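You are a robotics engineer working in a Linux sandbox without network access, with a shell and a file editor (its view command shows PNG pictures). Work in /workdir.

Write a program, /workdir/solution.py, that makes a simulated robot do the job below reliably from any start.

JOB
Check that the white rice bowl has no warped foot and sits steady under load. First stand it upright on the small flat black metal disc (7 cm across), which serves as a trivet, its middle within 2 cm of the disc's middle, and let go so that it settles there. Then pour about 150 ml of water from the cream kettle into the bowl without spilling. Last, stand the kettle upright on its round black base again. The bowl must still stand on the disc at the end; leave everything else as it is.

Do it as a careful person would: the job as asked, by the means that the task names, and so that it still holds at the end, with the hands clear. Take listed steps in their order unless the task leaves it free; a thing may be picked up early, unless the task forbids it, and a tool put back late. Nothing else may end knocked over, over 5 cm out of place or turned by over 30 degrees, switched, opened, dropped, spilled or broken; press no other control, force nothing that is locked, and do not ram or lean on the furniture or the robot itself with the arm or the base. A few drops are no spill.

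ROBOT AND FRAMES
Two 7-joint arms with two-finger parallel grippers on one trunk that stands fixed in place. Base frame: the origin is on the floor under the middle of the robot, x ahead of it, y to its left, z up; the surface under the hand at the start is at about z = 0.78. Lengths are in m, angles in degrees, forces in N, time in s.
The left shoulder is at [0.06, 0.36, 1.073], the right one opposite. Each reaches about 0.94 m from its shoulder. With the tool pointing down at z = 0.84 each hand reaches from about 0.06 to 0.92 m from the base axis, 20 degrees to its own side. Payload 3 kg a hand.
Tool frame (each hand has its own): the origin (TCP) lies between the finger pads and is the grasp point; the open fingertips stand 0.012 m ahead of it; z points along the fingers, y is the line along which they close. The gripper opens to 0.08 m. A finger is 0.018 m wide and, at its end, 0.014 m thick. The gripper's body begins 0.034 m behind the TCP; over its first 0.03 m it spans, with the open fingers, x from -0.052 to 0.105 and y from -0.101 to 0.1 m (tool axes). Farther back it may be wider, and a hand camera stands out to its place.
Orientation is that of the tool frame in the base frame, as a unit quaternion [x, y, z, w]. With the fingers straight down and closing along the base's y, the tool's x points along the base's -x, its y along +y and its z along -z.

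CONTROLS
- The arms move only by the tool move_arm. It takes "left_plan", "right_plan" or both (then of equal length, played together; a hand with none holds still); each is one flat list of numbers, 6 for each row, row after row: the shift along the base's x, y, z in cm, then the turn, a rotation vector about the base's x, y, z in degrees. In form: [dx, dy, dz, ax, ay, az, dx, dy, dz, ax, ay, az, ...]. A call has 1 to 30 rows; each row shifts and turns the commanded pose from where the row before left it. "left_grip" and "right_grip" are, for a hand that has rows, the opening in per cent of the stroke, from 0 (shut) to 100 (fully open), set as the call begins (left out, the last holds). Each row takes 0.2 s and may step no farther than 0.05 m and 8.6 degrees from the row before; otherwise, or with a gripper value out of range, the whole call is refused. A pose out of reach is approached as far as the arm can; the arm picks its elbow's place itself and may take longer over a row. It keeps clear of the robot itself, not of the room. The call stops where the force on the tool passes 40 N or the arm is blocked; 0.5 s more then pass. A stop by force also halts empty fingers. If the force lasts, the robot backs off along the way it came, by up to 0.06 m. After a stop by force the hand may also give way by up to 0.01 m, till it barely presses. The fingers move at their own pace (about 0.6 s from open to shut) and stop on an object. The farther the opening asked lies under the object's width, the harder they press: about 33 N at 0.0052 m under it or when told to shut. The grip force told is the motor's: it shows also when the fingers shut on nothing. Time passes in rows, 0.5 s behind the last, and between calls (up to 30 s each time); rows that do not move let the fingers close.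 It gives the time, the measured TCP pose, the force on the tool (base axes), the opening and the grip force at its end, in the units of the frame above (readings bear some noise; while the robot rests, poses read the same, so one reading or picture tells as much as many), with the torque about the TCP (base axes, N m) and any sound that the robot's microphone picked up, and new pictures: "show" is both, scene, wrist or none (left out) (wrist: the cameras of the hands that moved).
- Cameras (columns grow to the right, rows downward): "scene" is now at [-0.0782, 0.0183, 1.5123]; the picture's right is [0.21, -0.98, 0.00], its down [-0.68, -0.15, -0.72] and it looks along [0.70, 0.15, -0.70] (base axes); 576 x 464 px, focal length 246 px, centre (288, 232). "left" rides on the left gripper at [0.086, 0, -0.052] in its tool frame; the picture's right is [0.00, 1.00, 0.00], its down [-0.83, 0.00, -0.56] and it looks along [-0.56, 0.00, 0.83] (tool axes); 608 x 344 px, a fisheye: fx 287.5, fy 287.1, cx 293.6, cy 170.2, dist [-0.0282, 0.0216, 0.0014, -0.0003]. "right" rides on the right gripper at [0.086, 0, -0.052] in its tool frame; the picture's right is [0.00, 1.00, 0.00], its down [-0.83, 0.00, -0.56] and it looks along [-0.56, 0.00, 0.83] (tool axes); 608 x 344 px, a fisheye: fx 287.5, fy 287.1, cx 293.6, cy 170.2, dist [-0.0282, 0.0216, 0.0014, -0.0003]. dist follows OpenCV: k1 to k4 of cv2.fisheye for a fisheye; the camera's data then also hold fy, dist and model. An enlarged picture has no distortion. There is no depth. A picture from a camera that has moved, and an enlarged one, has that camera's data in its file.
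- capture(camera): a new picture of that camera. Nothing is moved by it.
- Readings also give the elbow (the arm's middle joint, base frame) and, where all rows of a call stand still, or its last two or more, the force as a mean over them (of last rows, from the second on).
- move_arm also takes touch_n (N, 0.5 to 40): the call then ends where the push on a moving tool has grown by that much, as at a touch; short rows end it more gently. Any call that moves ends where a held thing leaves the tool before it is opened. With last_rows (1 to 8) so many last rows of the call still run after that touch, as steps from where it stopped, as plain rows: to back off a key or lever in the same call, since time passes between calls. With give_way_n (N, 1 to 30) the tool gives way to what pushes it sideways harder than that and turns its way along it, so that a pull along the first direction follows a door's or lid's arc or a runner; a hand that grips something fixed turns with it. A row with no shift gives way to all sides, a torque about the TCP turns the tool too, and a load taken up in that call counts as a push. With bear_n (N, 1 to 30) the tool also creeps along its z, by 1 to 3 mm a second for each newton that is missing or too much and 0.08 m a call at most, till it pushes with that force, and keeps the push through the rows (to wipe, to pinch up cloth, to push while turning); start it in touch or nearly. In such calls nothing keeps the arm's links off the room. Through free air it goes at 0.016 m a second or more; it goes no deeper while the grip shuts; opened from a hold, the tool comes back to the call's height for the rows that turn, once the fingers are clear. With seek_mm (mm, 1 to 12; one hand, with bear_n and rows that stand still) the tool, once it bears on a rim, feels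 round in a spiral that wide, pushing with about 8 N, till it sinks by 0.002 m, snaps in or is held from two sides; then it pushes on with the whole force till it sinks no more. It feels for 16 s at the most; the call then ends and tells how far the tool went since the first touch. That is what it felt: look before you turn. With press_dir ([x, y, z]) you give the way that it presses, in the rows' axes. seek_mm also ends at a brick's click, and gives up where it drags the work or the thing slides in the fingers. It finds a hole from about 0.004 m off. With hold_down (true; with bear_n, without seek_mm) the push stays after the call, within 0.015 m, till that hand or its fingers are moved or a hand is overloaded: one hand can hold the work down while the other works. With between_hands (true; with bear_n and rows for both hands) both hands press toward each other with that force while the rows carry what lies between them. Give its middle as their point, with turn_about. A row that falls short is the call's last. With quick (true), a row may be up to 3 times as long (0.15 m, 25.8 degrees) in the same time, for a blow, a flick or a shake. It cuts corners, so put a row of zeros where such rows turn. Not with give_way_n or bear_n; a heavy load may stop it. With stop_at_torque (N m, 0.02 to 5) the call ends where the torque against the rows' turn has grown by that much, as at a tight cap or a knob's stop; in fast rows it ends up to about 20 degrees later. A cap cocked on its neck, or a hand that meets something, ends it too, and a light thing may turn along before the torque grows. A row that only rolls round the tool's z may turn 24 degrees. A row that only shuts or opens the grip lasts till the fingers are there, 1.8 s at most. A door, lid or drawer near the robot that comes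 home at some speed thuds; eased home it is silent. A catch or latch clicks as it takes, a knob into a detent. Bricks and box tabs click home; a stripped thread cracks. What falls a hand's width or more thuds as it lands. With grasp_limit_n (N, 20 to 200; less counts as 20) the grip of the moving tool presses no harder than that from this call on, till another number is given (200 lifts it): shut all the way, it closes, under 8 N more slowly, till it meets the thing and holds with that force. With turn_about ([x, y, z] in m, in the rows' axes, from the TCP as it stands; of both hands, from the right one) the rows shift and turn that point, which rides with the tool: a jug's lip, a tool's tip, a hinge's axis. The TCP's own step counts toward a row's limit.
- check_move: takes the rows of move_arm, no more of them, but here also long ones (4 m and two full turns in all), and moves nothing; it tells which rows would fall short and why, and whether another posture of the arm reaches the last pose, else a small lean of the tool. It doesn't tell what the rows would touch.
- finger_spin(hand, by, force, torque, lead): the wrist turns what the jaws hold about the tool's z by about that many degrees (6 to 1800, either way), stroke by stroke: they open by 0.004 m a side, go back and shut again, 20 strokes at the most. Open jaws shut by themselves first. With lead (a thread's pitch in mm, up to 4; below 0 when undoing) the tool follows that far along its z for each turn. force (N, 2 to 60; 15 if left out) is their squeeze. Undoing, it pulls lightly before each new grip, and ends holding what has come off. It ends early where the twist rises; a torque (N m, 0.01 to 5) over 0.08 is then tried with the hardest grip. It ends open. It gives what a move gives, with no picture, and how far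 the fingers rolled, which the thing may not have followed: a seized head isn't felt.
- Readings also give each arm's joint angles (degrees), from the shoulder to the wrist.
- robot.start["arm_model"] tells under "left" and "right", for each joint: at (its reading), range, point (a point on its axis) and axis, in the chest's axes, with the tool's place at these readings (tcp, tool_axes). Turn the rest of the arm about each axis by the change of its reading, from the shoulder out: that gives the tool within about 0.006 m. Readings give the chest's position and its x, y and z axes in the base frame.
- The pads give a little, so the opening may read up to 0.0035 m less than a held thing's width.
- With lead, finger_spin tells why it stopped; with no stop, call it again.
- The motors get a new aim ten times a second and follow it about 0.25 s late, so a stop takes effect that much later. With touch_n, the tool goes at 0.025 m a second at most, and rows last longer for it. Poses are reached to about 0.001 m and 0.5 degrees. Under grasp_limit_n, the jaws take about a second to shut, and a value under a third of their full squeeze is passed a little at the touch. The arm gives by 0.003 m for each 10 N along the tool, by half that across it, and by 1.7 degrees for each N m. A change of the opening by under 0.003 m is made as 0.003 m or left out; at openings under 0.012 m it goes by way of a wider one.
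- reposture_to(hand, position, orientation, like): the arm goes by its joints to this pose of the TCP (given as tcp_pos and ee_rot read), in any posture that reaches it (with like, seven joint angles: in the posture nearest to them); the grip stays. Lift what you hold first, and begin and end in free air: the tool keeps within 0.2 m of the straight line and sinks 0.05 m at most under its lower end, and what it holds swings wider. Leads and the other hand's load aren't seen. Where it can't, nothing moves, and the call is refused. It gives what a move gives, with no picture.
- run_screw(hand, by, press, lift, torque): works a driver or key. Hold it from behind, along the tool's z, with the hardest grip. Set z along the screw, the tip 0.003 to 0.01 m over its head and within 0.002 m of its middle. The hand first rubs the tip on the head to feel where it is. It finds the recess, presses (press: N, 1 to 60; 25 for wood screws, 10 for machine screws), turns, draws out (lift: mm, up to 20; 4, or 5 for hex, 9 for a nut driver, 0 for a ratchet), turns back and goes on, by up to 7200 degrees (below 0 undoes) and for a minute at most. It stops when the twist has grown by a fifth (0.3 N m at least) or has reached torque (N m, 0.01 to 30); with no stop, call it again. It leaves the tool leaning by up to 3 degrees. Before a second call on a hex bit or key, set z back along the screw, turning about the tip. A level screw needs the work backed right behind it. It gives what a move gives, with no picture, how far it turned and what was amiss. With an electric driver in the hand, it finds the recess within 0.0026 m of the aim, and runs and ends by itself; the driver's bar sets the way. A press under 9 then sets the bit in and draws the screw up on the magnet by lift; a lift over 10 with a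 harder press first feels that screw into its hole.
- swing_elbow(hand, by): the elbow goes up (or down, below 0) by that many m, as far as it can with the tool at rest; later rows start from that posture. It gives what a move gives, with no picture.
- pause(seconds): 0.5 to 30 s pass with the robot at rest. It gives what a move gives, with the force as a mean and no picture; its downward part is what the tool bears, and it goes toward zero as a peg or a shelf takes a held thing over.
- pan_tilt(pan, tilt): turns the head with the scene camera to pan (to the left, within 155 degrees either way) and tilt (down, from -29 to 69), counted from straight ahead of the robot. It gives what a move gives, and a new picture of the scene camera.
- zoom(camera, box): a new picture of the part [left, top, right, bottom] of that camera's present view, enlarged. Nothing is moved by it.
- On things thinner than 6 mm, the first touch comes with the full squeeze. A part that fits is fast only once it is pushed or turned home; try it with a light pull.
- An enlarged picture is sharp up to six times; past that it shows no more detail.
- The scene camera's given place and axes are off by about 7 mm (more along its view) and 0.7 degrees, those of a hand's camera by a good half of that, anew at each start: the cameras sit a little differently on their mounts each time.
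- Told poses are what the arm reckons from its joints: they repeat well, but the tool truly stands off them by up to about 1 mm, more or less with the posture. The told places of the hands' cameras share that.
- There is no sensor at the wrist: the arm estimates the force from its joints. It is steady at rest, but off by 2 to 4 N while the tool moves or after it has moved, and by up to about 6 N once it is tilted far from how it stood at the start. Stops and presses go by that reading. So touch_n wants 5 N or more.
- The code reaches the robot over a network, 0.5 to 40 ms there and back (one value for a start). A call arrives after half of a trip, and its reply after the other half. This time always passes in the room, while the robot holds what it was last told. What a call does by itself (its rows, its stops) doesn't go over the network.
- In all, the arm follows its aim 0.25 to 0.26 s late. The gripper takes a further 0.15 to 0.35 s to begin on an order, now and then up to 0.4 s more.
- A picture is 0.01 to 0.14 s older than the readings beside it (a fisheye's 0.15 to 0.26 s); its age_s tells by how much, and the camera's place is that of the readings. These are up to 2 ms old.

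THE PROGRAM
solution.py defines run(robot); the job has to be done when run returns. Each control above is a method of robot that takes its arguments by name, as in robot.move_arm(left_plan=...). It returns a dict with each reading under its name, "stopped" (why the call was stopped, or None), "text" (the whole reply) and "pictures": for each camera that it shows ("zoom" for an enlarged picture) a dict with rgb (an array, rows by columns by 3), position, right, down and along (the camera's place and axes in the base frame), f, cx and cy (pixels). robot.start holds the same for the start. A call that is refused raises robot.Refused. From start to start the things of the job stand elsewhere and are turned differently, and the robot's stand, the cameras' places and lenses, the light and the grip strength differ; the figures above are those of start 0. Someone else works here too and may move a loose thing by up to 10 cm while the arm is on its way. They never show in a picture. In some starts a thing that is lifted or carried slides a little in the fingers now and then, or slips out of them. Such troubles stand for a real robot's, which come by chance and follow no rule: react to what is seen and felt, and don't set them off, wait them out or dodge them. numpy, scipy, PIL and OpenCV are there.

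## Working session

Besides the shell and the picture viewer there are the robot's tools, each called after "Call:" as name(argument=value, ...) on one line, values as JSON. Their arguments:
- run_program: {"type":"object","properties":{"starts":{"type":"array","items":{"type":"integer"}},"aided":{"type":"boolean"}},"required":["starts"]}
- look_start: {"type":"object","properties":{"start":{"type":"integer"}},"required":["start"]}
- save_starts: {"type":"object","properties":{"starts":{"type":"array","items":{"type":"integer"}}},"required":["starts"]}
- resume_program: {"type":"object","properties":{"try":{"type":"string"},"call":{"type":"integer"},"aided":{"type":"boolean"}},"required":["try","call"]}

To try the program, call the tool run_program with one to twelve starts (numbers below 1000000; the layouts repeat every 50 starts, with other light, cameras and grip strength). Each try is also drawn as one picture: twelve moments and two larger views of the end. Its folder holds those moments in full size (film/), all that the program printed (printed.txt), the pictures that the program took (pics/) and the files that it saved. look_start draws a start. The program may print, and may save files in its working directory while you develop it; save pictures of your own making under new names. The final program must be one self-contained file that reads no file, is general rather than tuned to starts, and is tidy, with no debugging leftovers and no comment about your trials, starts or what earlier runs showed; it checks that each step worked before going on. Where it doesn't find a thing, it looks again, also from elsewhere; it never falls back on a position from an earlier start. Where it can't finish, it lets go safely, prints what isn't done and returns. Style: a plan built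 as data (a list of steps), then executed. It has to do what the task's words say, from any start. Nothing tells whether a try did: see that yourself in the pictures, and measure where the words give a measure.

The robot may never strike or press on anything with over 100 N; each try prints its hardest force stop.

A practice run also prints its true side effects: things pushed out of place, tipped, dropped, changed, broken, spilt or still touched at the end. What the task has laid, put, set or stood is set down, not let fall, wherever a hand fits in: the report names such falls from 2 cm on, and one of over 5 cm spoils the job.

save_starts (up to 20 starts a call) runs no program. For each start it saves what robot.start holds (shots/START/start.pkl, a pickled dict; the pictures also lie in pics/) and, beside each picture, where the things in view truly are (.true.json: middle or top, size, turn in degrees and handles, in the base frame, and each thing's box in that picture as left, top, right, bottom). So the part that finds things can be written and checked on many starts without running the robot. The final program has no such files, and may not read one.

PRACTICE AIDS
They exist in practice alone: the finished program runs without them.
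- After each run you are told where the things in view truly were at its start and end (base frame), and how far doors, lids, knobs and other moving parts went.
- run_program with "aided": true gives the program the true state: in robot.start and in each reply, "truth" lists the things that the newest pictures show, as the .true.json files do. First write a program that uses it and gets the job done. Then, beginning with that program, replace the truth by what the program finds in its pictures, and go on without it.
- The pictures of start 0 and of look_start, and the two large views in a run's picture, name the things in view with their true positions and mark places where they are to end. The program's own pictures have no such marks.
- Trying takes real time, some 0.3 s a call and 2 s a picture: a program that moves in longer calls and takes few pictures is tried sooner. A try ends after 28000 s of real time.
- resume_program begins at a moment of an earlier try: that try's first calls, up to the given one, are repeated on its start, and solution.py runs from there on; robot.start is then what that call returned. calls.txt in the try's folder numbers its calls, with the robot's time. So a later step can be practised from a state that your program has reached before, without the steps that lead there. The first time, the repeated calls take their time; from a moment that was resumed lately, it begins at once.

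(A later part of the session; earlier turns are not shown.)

```bash
cd /workdir; cat src/a_geometry.py src/b_arm.py
```

```text
"""Stand the rice bowl on the trivet, pour 150 ml of water into it, put the kettle back.

Lengths are in m and angles in degrees, in the base frame unless a tool frame is named.
A pose is a pair (position, rotation matrix); most helpers also take stacks of them.
"""
from collections import namedtuple
from contextlib import suppress
from types import SimpleNamespace

import cv2
import numpy as np
from scipy.ndimage import distance_transform_edt, map_coordinates
from scipy.spatial.transform import Rotation

TABLE = 0.78
UP = np.array([0.0, 0.0, 1.0])
HANDS = ("left", "right")
OTHER = {"left": "right", "right": "left"}
SIDE = {"left": 1, "right": -1}

BOWL_RADIUS, BOWL_HEIGHT = 0.065, 0.063
PINCH_RADIUS, PINCH_HEIGHT, PINCH_DIP = 0.0585, 0.049, 73
DISC_HEIGHT = 0.0165
SEAT = TABLE + 0.016                            # height of the kettle's foot on its base
KNOB_OUT, KNOB_HEIGHT = 0.013, 0.224            # from the middle of the kettle's foot
HOOK_OUT, HOOK_HEIGHT = 0.102, 0.105
LIP = np.array([0.0775, 0.0, 0.184])
BAR, BAR_IN_HAND = np.array([-0.125, 0.0, 0.113]), np.array([0.009, 0.0, -0.019])
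WEDGED = 9.5                                    # how far the upright kettle leans forward in the hand
RANDOM = np.random.default_rng(0)


class Trouble(Exception):
    """A step cannot be finished."""


class OutOfReach(Trouble):
    """The hand ended short of its aim."""


# ---------------------------------------------------------------- geometry

def heading(angle):
    a = np.radians(angle)
    return np.stack([np.cos(a), np.sin(a), np.zeros_like(a)], -1)


def bearing(v):
    return np.degrees(np.arctan2(v[..., 1], v[..., 0]))


def wrap(angle):
    return (angle + 180) % 360 - 180


def spin(axis, angle):
    a = np.radians(angle)
    i, j = (axis + 1) % 3, (axis + 2) % 3
    R = np.zeros(np.shape(a) + (3, 3))
    R[..., axis, axis] = 1
    R[..., i, i] = R[..., j, j] = np.cos(a)
    R[..., j, i], R[..., i, j] = np.sin(a), -np.sin(a)
    return R


def tool_axes(yaw, dip, roll=0):
    """Fingers toward yaw and dip below level; at roll 0 the camera is on top."""
    level = np.array([[0.0, 0.0, 1.0], [0.0, -1.0, 0.0], [1.0, 0.0, 0.0]])
    return spin(2, yaw) @ spin(1, dip) @ level @ spin(2, roll)


def at_height(place, z):
    return np.array([place[0], place[1], z])


def raised(pose, by):
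    return pose[0] + by * UP, pose[1]


def backed(pose, by):
    return pose[0] - by * pose[1][..., 2], pose[1]


def apart(a, b):
    return np.hypot(a[0] - b[0], a[1] - b[1])


def unlike(a, b):
    """The distance between two poses, with a radian counted as 0.1 m."""
    return np.linalg.norm(a[0] - b[0]) + 0.1 * Rotation.from_matrix(a[1] @ b[1].T).magnitude()


def tilt(R):
    return np.degrees(np.arccos(np.minimum(R[..., 2, 2], 1)))


def dip_of(R):
    return np.degrees(np.arctan2(-R[2, 2], R[2, 0]))


def unit(v):
    return v / np.linalg.norm(v, axis=-1, keepdims=True)


def swing(a, b):
    """The least rotation that takes the direction a to the direction b, if they are near."""
    return Rotation.from_rotvec(np.cross(unit(a), unit(b))).as_matrix()


def vectors(*parts):
    return np.stack(np.broadcast_arrays(*parts), -1)


def ring(radius, z, count):
    return radius * heading(np.arange(count) * 360 / count) + z * UP


def home_pose(hand):
    """High up at the arm's own side, out of the head's view of the counter."""
    return np.array([0.32, 0.52 * SIDE[hand], 1.28]), tool_axes(0, 90, 180)


def pinch_pose(foot, yaw, roll):
    """Fingers astride the wall of a bowl, on the side opposite yaw."""
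    return foot + PINCH_HEIGHT * UP - PINCH_RADIUS * heading(yaw), tool_axes(yaw, PINCH_DIP, roll)


def knob_pose(foot, spout, yaw, dip):
    """Fingers round the lid's knob of a kettle whose spout points that way."""
    return foot + KNOB_HEIGHT * UP + KNOB_OUT * heading(spout), tool_axes(yaw, dip, 180)


def hook_pose(foot, spout):
    """Level fingers that shut round the handle, with its bar caught behind the pads."""
    return foot + HOOK_HEIGHT * UP - HOOK_OUT * heading(spout), tool_axes(spout, 0)


def hooked_kettle(lean, slide=0.0, swivel=0.0, roll=0.0):
    """The pose of the hooked kettle in the tool frame."""
    R = tool_axes(0, -lean, roll).swapaxes(-1, -2) @ spin(2, swivel)
    return BAR_IN_HAND - R @ BAR - R[..., 2] * np.asarray(slide)[..., None], R


def slide_of(hang):
    """How far the hooked kettle has slid down along its handle."""
    return (BAR_IN_HAND - hang[0] - hang[1] @ BAR) @ hang[1][:, 2]


def usual_hang(dip):
    """The hooked kettle swings back in the hand in two stages as the hand tips forward."""
    return hooked_kettle(np.interp(dip, [57, 71, 81, 94], [WEDGED, -4, -4, -17]))


def pour_pose(bowl, yaw, dip, hang):
    """The lip a little short of the bowl's middle, as low as the kettle's foot allows."""
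    R = tool_axes(yaw, dip)
    z = TABLE + np.interp(tilt(R @ hang[1]), [45, 55, 70, 78], [0.2, 0.16, 0.132, 0.12])
    return vectors(bowl[0], bowl[1], z) - 0.026 * heading(yaw) - R @ (hang[0] + hang[1] @ LIP), R
# ---------------------------------------------------------------- arm model and route planning

def rods(*parts):
    """Balls (centres, radii) along rods given as (one end, other end, radius, count)."""
    centres = [a + (b - a) * s for a, b, _, n in parts for s in np.linspace(0, 1, n)]
    return np.stack(centres, -2), np.array([r for _, _, r, n in parts for _ in range(n)])


def tool_rods(*parts):
    return rods(*[(np.array(a), np.array(b), r, n) for a, b, r, n in parts])


GRIPPER = (((0, 0, -0.215), (0, 0, -0.11), 0.05, 3), ((-0.05, 0, -0.125), (0.05, 0, -0.125), 0.04, 2),
           ((0, -0.075, -0.066), (0, 0.075, -0.066), 0.034, 5), ((0.09, 0, -0.06), (0.09, 0, -0.06), 0.028, 1))
PALM = tool_rods(*GRIPPER)
OPEN_HAND = tool_rods(*GRIPPER, ((0, -0.04, -0.005), (0, 0.04, -0.005), 0.018, 2))


def kettle_in_hand(dip):
    p, R = usual_hang(dip)
    parts = [((0, 0, 0.075), (0, 0, 0.135), 0.07, 2), ((-0.06, 0.1, 0.02), (0.013, 0, 0.21), 0.02, 2),
             *zip(ring(0.065, 0.015, 6), ring(0.048, 0.185, 6), [0.02] * 6, [2] * 6)]
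    return tool_rods(*GRIPPER, *[(p + R @ a, p + R @ b, r, n) for a, b, r, n in parts])


def bowl_in_hand(roll):
    p, R = pinch_pose(np.zeros(3), 0, roll)
    return tool_rods(*GRIPPER, *[((c - p) @ R, (c - p) @ R, 0.02, 1) for c in ring(0.047, 0.055, 8)])


class Arm:
    """Kinematics of one arm, for many postures (rad) at once."""

    def __init__(self, start, hand):
        model = start["arm_model"][hand]
        chest, origin = np.array(start["chest axes"]).T, np.array(start["chest position"])
        axes = np.array(model["axis"]) @ chest.T
        self.hand = hand
        self.zero = np.radians(model["at"])
        self.low, self.high = np.radians(model["range"]).T
        self.low[[3, 5]] = np.radians([27, -5])     # short of a straight elbow and a straight wrist
        self.points = np.array(model["point"]) @ chest.T + origin
        self.span = np.linalg.norm(np.diff(self.points[[1, 3, 5]], axis=0), axis=1).sum()
        self.axes = axes / np.linalg.norm(axes, axis=1, keepdims=True)
        self.tcp = np.array(model["tcp"]) @ chest.T + origin
        self.tool = Rotation.from_matrix(chest @ np.array(model["tool_axes"]).T).as_matrix()

    def forward(self, q):
        """The tool's pose, and a point and the direction of each joint's axis."""
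        R, shift = np.eye(3), np.zeros(q.shape[:-1] + (3,))
        points, axes = [], []
        for i, (point, axis) in enumerate(zip(self.points, self.axes)):
            points.append(R @ point + shift)
            K, turn = np.cross(np.eye(3), axis), (q[..., i] - self.zero[i])[..., None, None]
            R = R @ (np.eye(3) + np.sin(turn) * K + (1 - np.cos(turn)) * (K @ K))
            shift = points[-1] - R @ point
            axes.append(R @ axis)
        return R @ self.tcp + shift, R @ self.tool, np.stack(points, -2), np.stack(axes, -2)

    def toward(self, q, p, R):
        """One least-motion step toward the pose, and how far off the tool was before it."""
        tcp, tool, points, axes = self.forward(q)
        error = np.concatenate([p - tcp, 0.3 * Rotation.from_matrix(R @ tool.swapaxes(1, 2)).as_rotvec()], 1)
        J = np.concatenate([np.cross(axes, tcp[:, None] - points), 0.3 * axes], 2)
        step = (J @ np.linalg.solve(J.swapaxes(1, 2) @ J + 2e-5 * np.eye(6), error[..., None]))[..., 0]
        step *= np.minimum(1, 0.4 / (np.abs(step).max(1, keepdims=True) + 1e-9))
        return np.clip(q + step, self.low, self.high), np.linalg.norm(error, axis=1)

    def glide(self, q, pose):
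        """The postures along a straight move to the pose, and the worst miss on the way."""
        p0, R0 = self.forward(q)[:2]
        turn = Rotation.from_matrix(pose[1] @ R0.swapaxes(1, 2)).as_rotvec()
        length = np.maximum(np.linalg.norm(pose[0] - p0, axis=1) / 0.07, np.linalg.norm(turn, axis=1) / 0.25)
        steps = int(np.quantile(length, 0.8)) + 1
        track, miss = [q], np.zeros(len(q))
        for s in np.arange(1, steps + 1) / steps:
            p, R = p0 + s * (pose[0] - p0), Rotation.from_rotvec(s * turn).as_matrix() @ R0
            for _ in range(3):
                q, error = self.toward(q, p, R)
            track.append(q)
            miss = np.maximum(miss, error)
        return np.array(track), miss

    def balls(self, q, shape=OPEN_HAND):
        """Balls that cover the arm from the elbow to the wrist (ball 10), then the shape in its tool frame."""
        tcp, tool, points, axes = self.forward(q)
        elbow, hinge, wrist = points[..., 3, :], axes[..., 3, :], points[..., 5, :]
        fore = axes[..., 4, :] * np.sign(((wrist - elbow) * axes[..., 4, :]).sum(-1, keepdims=True))
        bulge = -SIDE[self.hand] * axes[..., 5, :]
        centres, radii = rods((points[..., 2, :], elbow, 0.075, 1),
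                              (elbow - 0.05 * hinge, elbow + 0.05 * hinge, 0.075, 2),
                              (wrist - 0.36 * fore, wrist - 0.18 * fore, 0.065, 3),
                              (wrist - 0.18 * fore + 0.05 * bulge, wrist + 0.075 * bulge, 0.055, 4),
                              (wrist, wrist, 0.06, 1))
        held = tcp[..., None, :] + shape[0] @ tool.swapaxes(-1, -2)
        return np.concatenate([centres, held], -2), np.concatenate([radii, shape[1]])

    def obstacles(self, q):
        """Distance functions of the whole arm at rest, for the other one to keep clear of."""
        shoulder, elbow = self.forward(q)[2][[1, 3]]
        upper_arm = rods((shoulder - 0.2 * UP, shoulder, 0.1, 2), (shoulder, elbow, 0.08, 4))
        return [cluster(self.balls(q)), cluster(upper_arm)]


def prism(beside, top):
    """Distance function of an upright body, from that of its outline on the counter."""
    def distance(points):
        out, over = beside(points[..., 0], points[..., 1]), points[..., 2] - top
        return np.where((out > 0) & (over > 0), np.hypot(out, over), np.maximum(out, over))
    return distance


def post(place, radius, top):
    return prism(lambda x, y: np.hypot(x - place[0], y - place[1]) - radius, top)


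def block(low, high):
    """Distance function of a box."""
    def distance(points):
        out = np.maximum(np.array(low) - points, points - np.array(high))
        return np.linalg.norm(np.maximum(out, 0), axis=-1) + np.minimum(out.max(-1), 0)
    return distance


def cluster(balls):
    """Distance function of a set of balls."""
    centres, radii = balls[0].reshape(-1, 3), np.resize(balls[1], balls[0].size // 3)

    def distance(points):
        squares = (points ** 2).sum(-1)[..., None] + (centres ** 2).sum(-1) - 2 * points @ centres.T
        return (np.sqrt(np.maximum(squares, 0)) - radii).min(-1)
    return distance


COUNTER = block((0.24, -2, 0), (2, 2, TABLE - 0.01))
KEEP_OUT = [block((0.98, -2, 0), (2, 2, 3)),                  # the wall behind the counter
            block((0.6, 0.49, 0), (2, 2, TABLE + 0.28)),      # the corner with the microwave
            post((-0.15, 0.0), 0.1, 2.0)]                     # the robot's own neck


class Trial:
    """Many variants of one arm's route, simulated side by side. Margins are in m."""

    def __init__(self, arm, q, count):
        self.arm, self.q = arm, np.tile(q, (count, 1))
        self.margin, self.cost = np.ones(count), np.zeros(count)

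    def through(self, poses, shape, obstacles):
        arm = self.arm
        for pose in poses:
            track, miss = arm.glide(self.q, pose)
            centres, radii = arm.balls(track[1:], shape)
            gaps = [(distance(centres) - radii).min((0, 2)) for distance in obstacles]
            own = post(arm.points[1], 0.08, arm.points[1][2] + 0.09)(centres[:, :, 8:]) - radii[8:]
            room = np.minimum(track[1:] - arm.low, arm.high - track[1:]).min((0, 2))
            slack = arm.span - np.linalg.norm(centres[:, :, 10] - arm.points[1], axis=-1).max(0)
            jumps = np.abs(np.diff(track, axis=0))
            margins = np.array([*gaps, own.min((0, 2)), room / 7, 1.5 * slack - 0.01,
                                (0.6 - jumps.max((0, 2))) / 4, 0.06 - 20 * miss])
            self.margin = np.minimum(self.margin, margins.min(0))
            self.cost += (np.maximum(1 - margins / 0.05, 0) ** 3).sum(0) + 0.004 * np.linalg.norm(jumps, axis=2).sum(0)
            self.q = track[-1]


def search(rate, bounds, count, rounds, guess=None):
    """The parameters within the bounds that rate best, and their rating (differential evolution)."""
    low, high = np.array(bounds, float).T
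    x = RANDOM.uniform(low, high, (3 * count, len(low)))
    if guess is not None:
        x[0] = guess
    scores = rate(*x.T)
    for k in range(rounds):
        elite = np.argsort(-scores)[:count // 6]
        a, b, c = x[RANDOM.choice(elite, (3, count))]
        new = np.clip(a + 0.6 * (b - c) + RANDOM.normal(0, 0.04 * 0.75 ** k, a.shape) * (high - low), low, high)
        x, scores = np.vstack([x[elite], new]), np.concatenate([scores[elite], rate(*new.T)])
    return x[scores.argmax()], scores.max()
```

```bash
cd /workdir; cat src/c_camera.py src/d_things.py src/e_rig.py
```

```text
# ---------------------------------------------------------------- pictures and outline fitting

class Picture:
    """A picture whose layers are read at points in space."""

    def __init__(self, data, shift=0):
        self.data = data
        self.eye = np.array(data["position"]) + shift
        self.axes = np.array([data["right"], data["down"], data["along"]])
        rgb = cv2.GaussianBlur(np.asarray(data["rgb"], np.float32), (0, 0), 0.6)
        grey, logs = rgb.mean(2), np.log(cv2.GaussianBlur(rgb, (0, 0), 0.8) + 20)
        self.layers = {"bright": grey / np.percentile(grey, 80), "red": logs[..., 0],
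                       "warm": logs[..., 0] - logs[..., 2], "green": logs[..., 1] - logs[..., ::2].mean(2)}

    def project(self, points):
        data = self.data
        x, y, z = np.moveaxis((points - self.eye) @ self.axes.T, -1, 0)
        if data.get("model") == "fisheye":
            out = np.hypot(x, y) + 1e-9
            angle = np.arctan2(out, z)
            scale = angle * np.polyval([*data["dist"][::-1], 1], angle ** 2) / out
        else:
            scale = 1 / np.maximum(z, 1e-3)
        return data["cx"] + data["f"] * x * scale, data["cy"] + data.get("fy", data["f"]) * y * scale

    def read(self, layer, points):
        """The layer's value at each point; NaN outside the picture."""
        u, v = self.project(points)
        return map_coordinates(self.layers[layer], [v, u], order=1, cval=np.nan)

    def box(self, centre, radius):
        """The part of the picture that holds a ball."""
        u, v = self.project(centre)
        half = radius * self.data["f"] / ((centre - self.eye) @ self.axes[2])
        height, width = self.layers["bright"].shape
        box = np.clip([u - 1.25 * half, v - half, u + 1.25 * half, v + half], 0, [width, height] * 2)
        return [int(edge) for edge in box]


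def polyline(corners, count):
    """Evenly spaced points along a line through the corners, and its direction at them."""
    corners = np.array(corners, float)
    run = np.concatenate([[0], np.cumsum(np.linalg.norm(np.diff(corners, axis=0), axis=1))])
    at = (np.arange(count) + 0.5) / count * run[-1]
    before, after = (np.stack([np.interp(at + d, run, c) for c in corners.T], 1) for d in (-5e-4, 5e-4))
    return (before + after) / 2, after - before


def edge(corners, count, eye, inside):
    """Points along a line, and the normals that lead away from the inside as the eye sees it."""
    points, tangents = polyline(corners, count)
    normals = unit(np.cross(tangents, points - eye))
    return points, normals * np.sign((normals * (points - inside)).sum(1, keepdims=True))


def circle(radius, z, eye, count):
    return edge(ring(radius, z, 60)[np.arange(61) % 60], count, eye, z * UP)


def silhouette(profile, eye, count):
    """The outline of a convex round body, given as (radius, height) pairs."""
    points = np.concatenate([ring(r, z, 60) for r, z in profile])
    view = unit(points.mean(0) - eye)
    across = np.linalg.svd(view[None])[2][1:]
    flat = (points - eye) @ across.T / ((points - eye) @ view)[:, None]
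    hull = cv2.convexHull(np.float32(1000 * flat), returnPoints=False)[:, 0]
    return edge(points[np.append(hull, hull[0])], count, eye, points.mean(0))


def where(outline, keep):
    chosen = keep(outline[0])
    return outline[0][chosen], outline[1][chosen]


def fit(picture, model, pose, spans, widths=(0.005, 0.002, 0.0007)):
    """Lays a model on a picture, from coarse to fine. model(eye) lists (outline, layer, step of the
    layer along the normals); pose(*offsets) places it, for offsets within the spans. Returns the
    best pose and how well it matches, up to 1."""
    spans = np.array(spans, float)
    best, reach, free = 0 * spans, spans, np.count_nonzero(spans)
    for width in widths:
        p, R = pose(*best)
        eye = (picture.eye - p) @ R
        edges = model(eye)
        width = max(width, 1.3 * np.linalg.norm(eye) / picture.data["f"])

        def placed(points, offsets):
            p, R = pose(*offsets)
            return p[..., None, :] + points @ R.swapaxes(-1, -2)

        def match(*offsets):
            votes = np.concatenate([np.tanh((picture.read(layer, placed(points + width * normals, offsets))
                                             - picture.read(layer, placed(points - width * normals, offsets))) / step)
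                                    for (points, normals), layer, step in edges], 1)
            return np.nansum(votes, 1) / np.maximum(np.isfinite(votes).sum(1), 0.6 * votes.shape[1])

        bounds = np.stack([np.maximum(best - reach, -spans), np.minimum(best + reach, spans)], 1)
        best, quality = search(match, bounds, 50 * free, 3 * free + 4, best)
        # The next round keeps each offset to where it moves the outline by a few widths.
        rays = unit(placed(edges[0][0][0], (best + np.vstack([0 * spans, np.diag(spans)])).T) - picture.eye)
        moved = np.linalg.norm(rays[1:] - rays[0], axis=-1).mean(1) * np.linalg.norm(eye)
        reach = spans / np.maximum(moved / (2 * width), 1)
    return (*pose(*best), quality)
# ---------------------------------------------------------------- how the things look
# Each model is given about the middle of the thing's foot, the kettle's with its spout along x.

POOL = np.array([(0.024, 0.054, 5), (0.0348, 0.045, 26), (0.0466, 0.033, 88), (0.0514, 0.0275, 129),
                 (0.0546, 0.0216, 180), (0.0585, 0.012, 272)]).T    # radius, depth under the rim, ml
HANDLE = [(-0.068, 0, 0.178), (-0.1, 0, 0.181), (-0.113, 0, 0.173), (-0.121, 0, 0.162),
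          (-0.126, 0, 0.065), (-0.117, 0, 0.0515), (-0.105, 0, 0.044), (-0.084, 0, 0.04)]
SWITCH = np.array([(0.107, -0.013, 0.022), (0.1255, -0.013, 0.021), (0.1255, 0.013, 0.021),
                   (0.107, 0.013, 0.022)]) @ spin(2, 120).T


def pads_model(eye):
    """The dark pads of the open fingers, in the tool frame."""
    corners = np.array([(0.009, 0.0405, 0.0089), (0.009, 0.0495, 0.0089), (0.009, 0.0495, -0.0056),
                        (0.009, 0.0396, -0.0146), (0.009, 0.0346, -0.0146)])
    return [(edge(corners * (1, side, 1), 30, eye, (0.009, 0.04 * side, -0.005)), "bright", 0.4) for side in (1, -1)]


def bowl_model(eye):
    """Bluer inside than the counter, with a bright band for a rim."""
    outer, inner = circle(0.0652, 0.062, eye, 50), circle(0.0615, 0.061, eye, 50)
    return [(outer, "warm", 0.04), (outer, "bright", -0.08), (inner, "bright", 0.08)]


def disc_model(eye):
    return [(silhouette([(0.034, 0.007), (0.0347, 0.0127), (0.004, DISC_HEIGHT)], eye, 50), "bright", 0.5)]


def base_model(eye):
    """The front of the base, which a kettle on it does not hide."""
    outline = silhouette([(0.09, -0.016), (0.09, 0.005)], eye, 70)
    return [(where(outline, lambda p: p @ unit(eye * (1, 1, 0)) > -0.02), "bright", 0.5)]


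def kettle_model(eye):
    """Both sides of the handle, the flanks, the lid, the black band round the foot and the switch."""
    bar, along = polyline(HANDLE, 36)
    across = unit(np.cross(along, bar - eye))
    body = silhouette([(0.08, 0.02), (0.061, 0.19)], eye, 70)
    return [((bar + 0.012 * across, across), "bright", 0.3), ((bar - 0.012 * across, -across), "bright", 0.3),
            (where(body, lambda p: abs(p[:, 2] - 0.105) < 0.078), "warm", -0.1),
            (silhouette([(0.0595, 0.1978), (0.045, 0.2035), (0.02, 0.208)], eye, 50), "bright", 0.3),
            (where(circle(0.08, 0.02, eye, 60), lambda p: p @ unit(eye * (1, 1, 0)) > 0.04), "bright", -0.4),
            (edge(SWITCH, 30, eye, SWITCH.mean(0)), "bright", 0.3)]


def mount_error(picture, tool):
    """How far a hand camera sits from its told place (tool frame), by where it sees its own fingers."""
    p, R = tool
    seen, _, quality = fit(picture, pads_model, lambda *shift: (p - vectors(*shift) @ R.T, R), [0.012] * 3)
    return (p - seen) @ R if quality > 0.4 else np.zeros(3)


# Each thing's model, the least match that counts, and the height and radius of a ball round it.
LOOKS = {"bowl": (bowl_model, 0.27, 0.055, 0.08), "disc": (disc_model, 0.48, 0.01, 0.06),
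         "base": (base_model, 0.35, 0.0, 0.11), "kettle": (kettle_model, 0.3, 0.11, 0.15)}


def best_match(name, picture, place, reach, depth=0, tip=0, yaw=0, turn=0):
    """The pose of a thing within reach of the place, and how well it matches. It may also be nearer
    or farther by depth, tipped by tip, and turned from yaw by turn."""
    model, _, height, _ = LOOKS[name]
    view = unit(place + height * UP - picture.eye)

    def pose(dx, dy, along, about_x, about_y, by):
        R = spin(0, about_x) @ spin(1, about_y) @ spin(2, yaw + by)
        return place + vectors(dx, dy, height) + np.multiply.outer(along, view) - height * R[..., 2], R
    return fit(picture, model, pose, [reach, reach, depth, tip, tip, turn])


def best_of(matches):
    return max(matches, key=lambda match: match[2])


def accepted(name, match, visible=1.0):
    p, R, quality = match
    if quality < visible * LOOKS[name][1]:
        raise Trouble(f"the {name} is not where it should be")
    return p, R


def locate(name, picture, place, reach, visible=1.0, **freedom):
    return accepted(name, best_match(name, picture, place, reach, **freedom), visible)


def held_bowl(picture, tool, roll):
    """The pose of the bowl in the hand whose camera took the picture. It may have swung or slid."""
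    wall, axes = pinch_pose(np.zeros(3), 0, roll)

    def pose(swung, leaning, dx, dy, dz):
        R = tool[1] @ spin(1, swung) @ spin(0, leaning) @ axes.T
        return tool[0] + vectors(dx, dy, dz + 0.009) @ tool[1].T - R @ wall, R
    match = fit(picture, bowl_model, pose, [20, 4, 0.007, 0.002, 0.015], (0.002, 0.001, 0.0007))
    return accepted("bowl", match, 0.8)


def held_kettle(picture, tool, quick=False):
    """How the kettle hangs in the hand whose camera took the picture: its pose in the tool frame."""
    def match_near(lean, slide):
        def pose(more_lean, more_slide, swivel, roll, dy, dz):
            p, R = hooked_kettle(lean + more_lean, slide + more_slide, swivel, roll)
            return tool[0] + (p + vectors(0.0, dy, dz)) @ tool[1].T, tool[1] @ R
        return fit(picture, kettle_model, pose, [17, 0.026, 10] + ([0, 0, 0] if quick else [8, 0.004, 0.006]))
    guesses = [(-3, 0.018)] if quick else [(-3, 0.018), (3, 0.012), (-15, 0.045)]
    p, R = accepted("kettle", best_of(match_near(*guess) for guess in guesses), 0.5)
    return (p - tool[0]) @ tool[1], tool[1].T @ R


def water_in(picture, bowl):
    """The ml in a bowl at that pose, by the width of the bluer pool in it."""
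    axis = bowl[1][:, 2]
    rim = bowl[0] + BOWL_HEIGHT * axis
    warm, red = (picture.read(layer, rim + ring(0.057, 0, 90)) for layer in ("warm", "red"))
    covered = (picture.layers["warm"] > np.nanpercentile(warm, 25) + 0.1) | (
        picture.layers["red"] < np.nanpercentile(red, 60) - 0.7)
    picture.layers["pool"] = np.where(cv2.dilate(np.uint8(covered), np.ones((7, 7))), np.nan,
                                      cv2.GaussianBlur(picture.layers["warm"], (0, 0), 1.2))

    def votes(radius, dx, dy, width):
        centre = rim + 0.035 * (axis - UP) + vectors(dx, dy, 0.0) - np.interp(radius, *POOL[:2])[:, None] * axis
        outer, inner = (centre[:, None] + ring(1, 0, 90) * (radius + d)[:, None, None] for d in (width, -width))
        rays = picture.eye - outer
        through = outer + rays * ((rim - outer) @ axis / (rays @ axis))[..., None]
        step = np.tanh((picture.read("pool", outer) - picture.read("pool", inner)) / 0.04)
        return np.where(np.linalg.norm(through - rim, axis=-1) < 0.06, step, np.nan)

    def match(*pool):
        both = np.concatenate([votes(*pool, width) for width in (0.001, 0.0025)], 1)
        return np.nansum(both, 1) / np.maximum(np.isfinite(both).sum(1), 60)

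    if np.isfinite(votes(np.array([0.052]), 0.0, 0.0, 0.001)).mean() < 0.2:
        raise Trouble("the inside of the bowl is hidden")
    best, quality = search(match, [POOL[0, [0, -1]], (-0.0015, 0.0015), (-0.0015, 0.0015)], 100, 6)
    return np.interp(best[0], POOL[0], POOL[2]) if quality > 0.35 else 0.0


# Where, seen along x, a thing shows (1) or does not show (-1) a kind of colour.
SIGNS = {
    "bowl": [("pale", 1, ring(0.048, 0.058, 10)), ("pale", 1, ring(0.02, 0.05, 4)),
             ("pale", -1, ring(0.088, 0.05, 14))],
    "disc": [("dark", 1, ring(0.02, 0.014, 8)), ("dark", -1, ring(0.052, 0.008, 14))],
    "kettle": [("cream", 1, np.concatenate([ring(0.03, z, 4) for z in (0.04, 0.08, 0.12)])),
               ("cream", -1, np.array([(0, y, z) for y in (-0.095, 0.095) for z in (0.06, 0.14)])),
               ("dark", 1, ring(0.085, 0.015, 12)[4:9]), ("dark", 1, ring(0.03, 0.215, 5))],
    "urn": [("dark", 1, ring(0.11, 0.02, 18)[6:13]), ("dark", 1, ring(0.11, 0.07, 18)[6:13]),
            ("dark", -1, ring(0.15, 0.0, 18)[6:13]), ("dark", -1, ring(0.11, 0.14, 18)[7:12])]}


class Overview:
    """A picture of the whole counter, sorted by colour against the counter's own."""
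    CORNER, CELL = np.array([0.26, -0.7, TABLE]), 0.008

    def __init__(self, picture):
        self.picture = picture
        self.grid = self.CORNER + self.CELL * vectors(*np.indices((90, 190)), 0)
        counter = {name: np.nanmedian(picture.read(name, self.grid[10:60, 50:140])) for name in picture.layers}
        bright = picture.layers["bright"] / counter["bright"]
        warm, green = (picture.layers[name] - counter[name] for name in ("warm", "green"))
        cream = (bright > 0.55) & (abs(warm - 0.27) < 0.17) & (abs(green) < 0.1)
        kinds = {"dark": bright < 0.45, "cream": cream,
                 "pale": (bright > 0.7) & (abs(warm + 0.11) < 0.088) & (abs(green) < 0.04),
                 "plain": (abs(bright - 1) < 0.25) & (np.hypot(warm, green) < 0.06),
                 "coloured": (np.hypot(warm, 1.5 * green) > 0.25) & ~cream}
        picture.layers.update({name: np.float32(mask) for name, mask in kinds.items()})

    def candidates(self, name, count=3):
        """The places on the counter that look most like the thing's foot, best first."""
        places = self.grid[:, :165].reshape(-1, 3)
        facing = spin(2, bearing(places - self.picture.eye)).swapaxes(1, 2)
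        score = sum(sign * np.nan_to_num(self.picture.read(kind, places[:, None] + points @ facing)).mean(1)
                    for kind, sign, points in SIGNS[name])
        for _ in range(count):
            best = places[score.argmax()]
            near = np.linalg.norm(places - best, axis=1) < 0.06
            yield places[near & (score > score.max() - 0.1)].mean(0)
            score[near] = -9

    def clutter(self):
        """Distance function of the coloured things of about a mug's height."""
        taken = np.all([self.picture.read("coloured", self.grid + z * UP) > 0.5 for z in (0.02, 0.06)], 0)
        on_counter = np.maximum.accumulate(self.picture.read("plain", self.grid) > 0.9)
        free = distance_transform_edt(~(taken & on_counter)) * self.CELL

        def beside(x, y):
            cells = [(x - self.CORNER[0]) / self.CELL, (y - self.CORNER[1]) / self.CELL]
            return map_coordinates(free, cells, order=1, mode="nearest")
        return prism(beside, TABLE + 0.1)
# ---------------------------------------------------------------- the robot

HEAD_DEPTH = 0.08


def rows_through(poses, step, turn):
    rows = []
    for (p0, R0), (p, R) in zip(poses, poses[1:]):
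        rotation = Rotation.from_matrix(R @ R0.T).as_rotvec(degrees=True)
        count = int(max(np.linalg.norm(p - p0) / step, np.linalg.norm(rotation) / turn)) + 1
        rows += [np.concatenate([100 * (p - p0), rotation]) / count] * count
    return rows


class Rig:
    """The robot and its latest readings."""

    def __init__(self, robot):
        self.robot, self.readings = robot, robot.start
        self.arms = {hand: Arm(robot.start, hand) for hand in HANDS}
        self.mounts = {hand: mount_error(Picture(robot.start["pictures"][hand]), self.pose(hand)) for hand in HANDS}
        self.head, self.head_error = None, np.zeros(3)

    def pose(self, hand):
        turn = Rotation.from_quat(self.readings[hand + "_ee_rot"])
        return np.array(self.readings[hand + "_tcp_pos"]), turn.as_matrix()

    def posture(self, hand):
        return np.radians(self.readings[hand + "_joint angles"])

    def opening(self, hand):
        return self.readings[hand + "_opening"]

    def play(self, hand, rows, grip=None, **options):
        """Plays rows. Tells whether a touch ended them; any other stop is trouble."""
        if grip is not None:
            options[hand + "_grip"] = grip
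        for first in range(0, len(rows), 30):
            plan = {hand + "_plan": np.ravel(rows[first:first + 30]).tolist()}
            self.readings = self.robot.move_arm(**plan, **options)
            stopped = self.readings["stopped"]
            if stopped and "as was asked" in stopped:
                return True
            if stopped:
                raise Trouble(f"the {hand} arm stopped: {stopped}")
            if "out of reach" in self.readings["text"]:
                break
        return False

    def move(self, hand, *poses, step=0.03, turn=6, **options):
        """Goes straight from pose to pose, by at most step and turn a row. Tells whether a touch ended it."""
        touched = self.play(hand, rows_through((self.pose(hand), *poses), step, turn), **options)
        if not touched and np.linalg.norm(self.pose(hand)[0] - poses[-1][0]) > 0.02:
            raise OutOfReach(f"the {hand} hand fell short of its aim")
        return touched

    def reaches(self, hand, poses):
        rows = rows_through((self.pose(hand), *poses), np.inf, np.inf)
        with suppress(self.robot.Refused):
            return "fall short" not in self.robot.check_move(**{hand + "_plan": np.ravel(rows).tolist()})["text"]
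        return False

    def grip(self, hand, percent, **options):
        self.play(hand, np.zeros((9, 6)), grip=percent, **options)
        return self.opening(hand)

    def rest(self, seconds):
        self.readings = self.robot.pause(seconds=seconds)

    def picture(self, hand):
        return Picture(self.readings["pictures"][hand], self.pose(hand)[1] @ self.mounts[hand])

    def look(self, hand):
        self.play(hand, np.zeros((2, 6)), show="wrist")
        return self.picture(hand)

    def turn_head(self, pan, down):
        self.readings = self.robot.pan_tilt(pan=pan, tilt=down)
        self.head = Picture(self.readings["pictures"]["scene"], self.head_error)

    def zoom(self, centre, radius):
        """An enlarged head picture of a ball in space."""
        reply = self.robot.zoom(camera="scene", box=self.head.box(centre, radius))
        return Picture(reply["pictures"]["zoom"], self.head_error)

    def spot(self, name, place, reach, yaws=(0,), **freedom):
        """The pose of a thing near the place and at its height, by the head. The head's own place is
        least sure along its view, so the distance comes from that height and not from the thing's size."""
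        height, size = LOOKS[name][2:]
        picture = self.zoom(place + height * UP, size + reach)
        matches = [best_match(name, picture, place, reach, HEAD_DEPTH, yaw=yaw, **freedom) for yaw in yaws]
        p, R = accepted(name, best_of(matches))
        ray = p + height * R[:, 2] - picture.eye
        return p + ray * (place[2] - p[2]) / ray[2], R

    def true_head(self, error):
        """Corrects the head camera's place by how far a hand found a thing from where the head saw it."""
        self.head_error = self.head_error + error
        self.head = Picture(self.head.data, self.head_error)
```

```bash
cd /workdir; cat src/f_routes.py
```

```text
# ---------------------------------------------------------------- routes
# A route names the legs of an errand. It depends on a way: a hand and some free parameters,
# which are chosen by simulating the arm along the route.

Leg = namedtuple("Leg", "poses shape obstacles")
CARRY_HEIGHT = 0.04                             # of the bowl's foot: it clears the disc even after a slide
HOOK_BACK = 0.075


def kettle_obstacles(foot):
    return [post(foot, 0.135, SEAT + 0.175), post(foot, 0.06, SEAT + 0.2)]


def sight(place, eye, first):
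    """The head's line of sight to a place, as an obstacle that begins some way from it."""
    view = unit(eye - place)
    return cluster(rods((place + first * view, place + 0.7 * view, 0.025, 14)))


def bowl_route(scene, way):
    """Pinches the bowl's wall and carries the bowl low over the counter to the disc."""
    pinch = pinch_pose(scene.bowl, way.yaw, way.roll)
    lifted = pinch_pose(at_height(scene.bowl, TABLE + CARRY_HEIGHT), way.yaw, way.roll)
    over, R = pinch_pose(at_height(scene.disc, TABLE + CARRY_HEIGHT), way.last_yaw, way.roll)
    beside = over - 0.06 * R[..., 0]            # from here the camera sees the disc past the bowl
    midway = ((lifted[0] + beside) / 2 + np.cross(UP, beside - lifted[0]) * np.asarray(way.detour)[..., None],
              tool_axes((way.yaw + way.last_yaw) / 2, PINCH_DIP, way.roll))
    loaded, around = bowl_in_hand(way.roll), [COUNTER, scene.clutter, *kettle_obstacles(scene.kettle)]
    return {"approach": Leg([raised(pinch, 0.2)], OPEN_HAND, around),
            "pinch": Leg([pinch], PALM, around),
            "lift": Leg([lifted], PALM, around),
            "carry": Leg([midway, (beside, R)], loaded, around),
            "set down": Leg([(over, R)], loaded, around),
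            "leave": Leg([raised((over, R), 0.2), home_pose(way.hand)], OPEN_HAND, around)}


BOWL_BOUNDS = {"yaw": (-75, 75), "last_yaw": (-100, 100), "detour": (-0.4, 0.4)}


def stroke_route(scene, way, spout):
    """Turns the kettle on its base by the lid's knob, lifting a little to ease its foot."""
    over = (at_height(scene.kettle, SEAT + KNOB_HEIGHT + 0.15) - 0.14 * heading(way.yaw), tool_axes(way.yaw, 82, 180))
    arc = [raised(knob_pose(scene.kettle, spout + way.by * s, way.yaw + way.by * (s - 0.5), way.dip), 0.003 * (s > 0))
           for s in np.linspace(0, 1, 4)]
    around = [COUNTER, scene.clutter]
    return {"approach": Leg([over, backed(arc[0], 0.05)], OPEN_HAND, around),
            "turn": Leg(arc, PALM, around + kettle_obstacles(scene.kettle)),
            "leave": Leg([backed(arc[-1], 0.05), over], OPEN_HAND, around)}


def twist_route(scene, way):
    """Three strokes in a row."""
    strokes = [stroke_route(scene, way, scene.spout + k * way.by) for k in range(3)]
    legs = {(k, name): leg for k, stroke in enumerate(strokes) for name, leg in stroke.items()}
    return {**legs, "home": Leg([home_pose(way.hand)], OPEN_HAND, [])}


TWIST_BOUNDS = {"yaw": (-70, 70), "dip": (50, 88)}


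def kettle_route(scene, way):
    """Hooks the handle, carries the kettle to the bowl and tips it, with the pool in the head's sight."""
    hook = hook_pose(scene.kettle, way.spout)
    ready, wedged = backed(hook, HOOK_BACK), (hook[0], tool_axes(way.spout, -WEDGED))
    via = vectors(way.x, way.y, way.z), tool_axes(way.yaw, way.dip)
    waiting = vectors(way.wait_x, way.wait_y, way.wait_z), tool_axes(way.wait_yaw, 20)
    around = [COUNTER, scene.clutter, post(scene.bowl, BOWL_RADIUS, scene.bowl[2] + BOWL_HEIGHT)]
    watched = [COUNTER, scene.clutter, sight(scene.bowl + 0.04 * UP, scene.eye, 0.2)]

    def tipped(*dips):
        return [pour_pose(scene.bowl, way.wait_yaw + way.last_turn, dip, usual_hang(dip)) for dip in dips]
    return {"approach": Leg([via, raised(ready, 0.15)], OPEN_HAND, around + kettle_obstacles(scene.kettle)),
            "hook": Leg([ready, hook, wedged], PALM, around),
            "lift": Leg([raised(wedged, 0.04), backed(raised(hook, 0.1), 0.04)], PALM, around),
            "carry": Leg([waiting], kettle_in_hand(0), around),
            "see the base": Leg([waiting], kettle_in_hand(0), [sight(scene.kettle, scene.eye, 0.05)]),
            "aim": Leg(tipped(35), kettle_in_hand(0), around),
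            "tip": Leg(tipped(55), kettle_in_hand(0), watched),
            "pour": Leg(tipped(70, 82), kettle_in_hand(75), watched),
            "pour on": Leg(tipped(94, 101), kettle_in_hand(94), watched)}


KETTLE_BOUNDS = {"x": (0.3, 0.65), "y": (-0.4, 0.4), "z": (1.1, 1.35), "yaw": (-100, 100), "dip": (20, 70),
                 "wait_x": (0.36, 0.72), "wait_y": (-0.4, 0.45), "wait_z": (1.05, 1.3), "wait_yaw": (-100, 100),
                 "last_turn": (-100, 100)}


def best_way(rig, scene, route, choices, bounds, effort=(40, 3), price=lambda way: 0, guess=None):
    """The best way along a route that an arm can follow. Each choice fixes the hand and some parameters;
    the others are sought within the bounds, and again while no way has room to spare."""
    found, first = [], guess and [getattr(guess, name) for name in bounds]
    for least_margin in (0.01, 0.005, 0, -0.01):
        for choice in choices:
            hand, other = choice["hand"], OTHER[choice["hand"]]
            room = KEEP_OUT + [post(scene.urn, 0.16, TABLE + 0.44), *rig.arms[other].obstacles(rig.posture(other))]

            def way_of(free):
                return SimpleNamespace(**choice, **dict(zip(bounds, free)))

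            def rate(*free):
                trial = Trial(rig.arms[hand], rig.posture(hand), len(free[0]))
                for leg in route(scene, way_of(free)).values():
                    trial.through(leg.poses, leg.shape, room + leg.obstacles)
                return -trial.cost - price(way_of(free)), trial.margin

            best = search(lambda *free: rate(*free)[0], list(bounds.values()), *effort, first)[0]
            if rig.reaches(hand, [pose for leg in route(scene, way_of(best)).values() for pose in leg.poses]):
                found.append((*np.ravel(rate(*best[:, None])), way_of(best)))
        if found:
            _, margin, way = max(found, key=lambda entry: entry[0])
            if margin > least_margin:
                return way
    raise Trouble("no arm has a free way")
```

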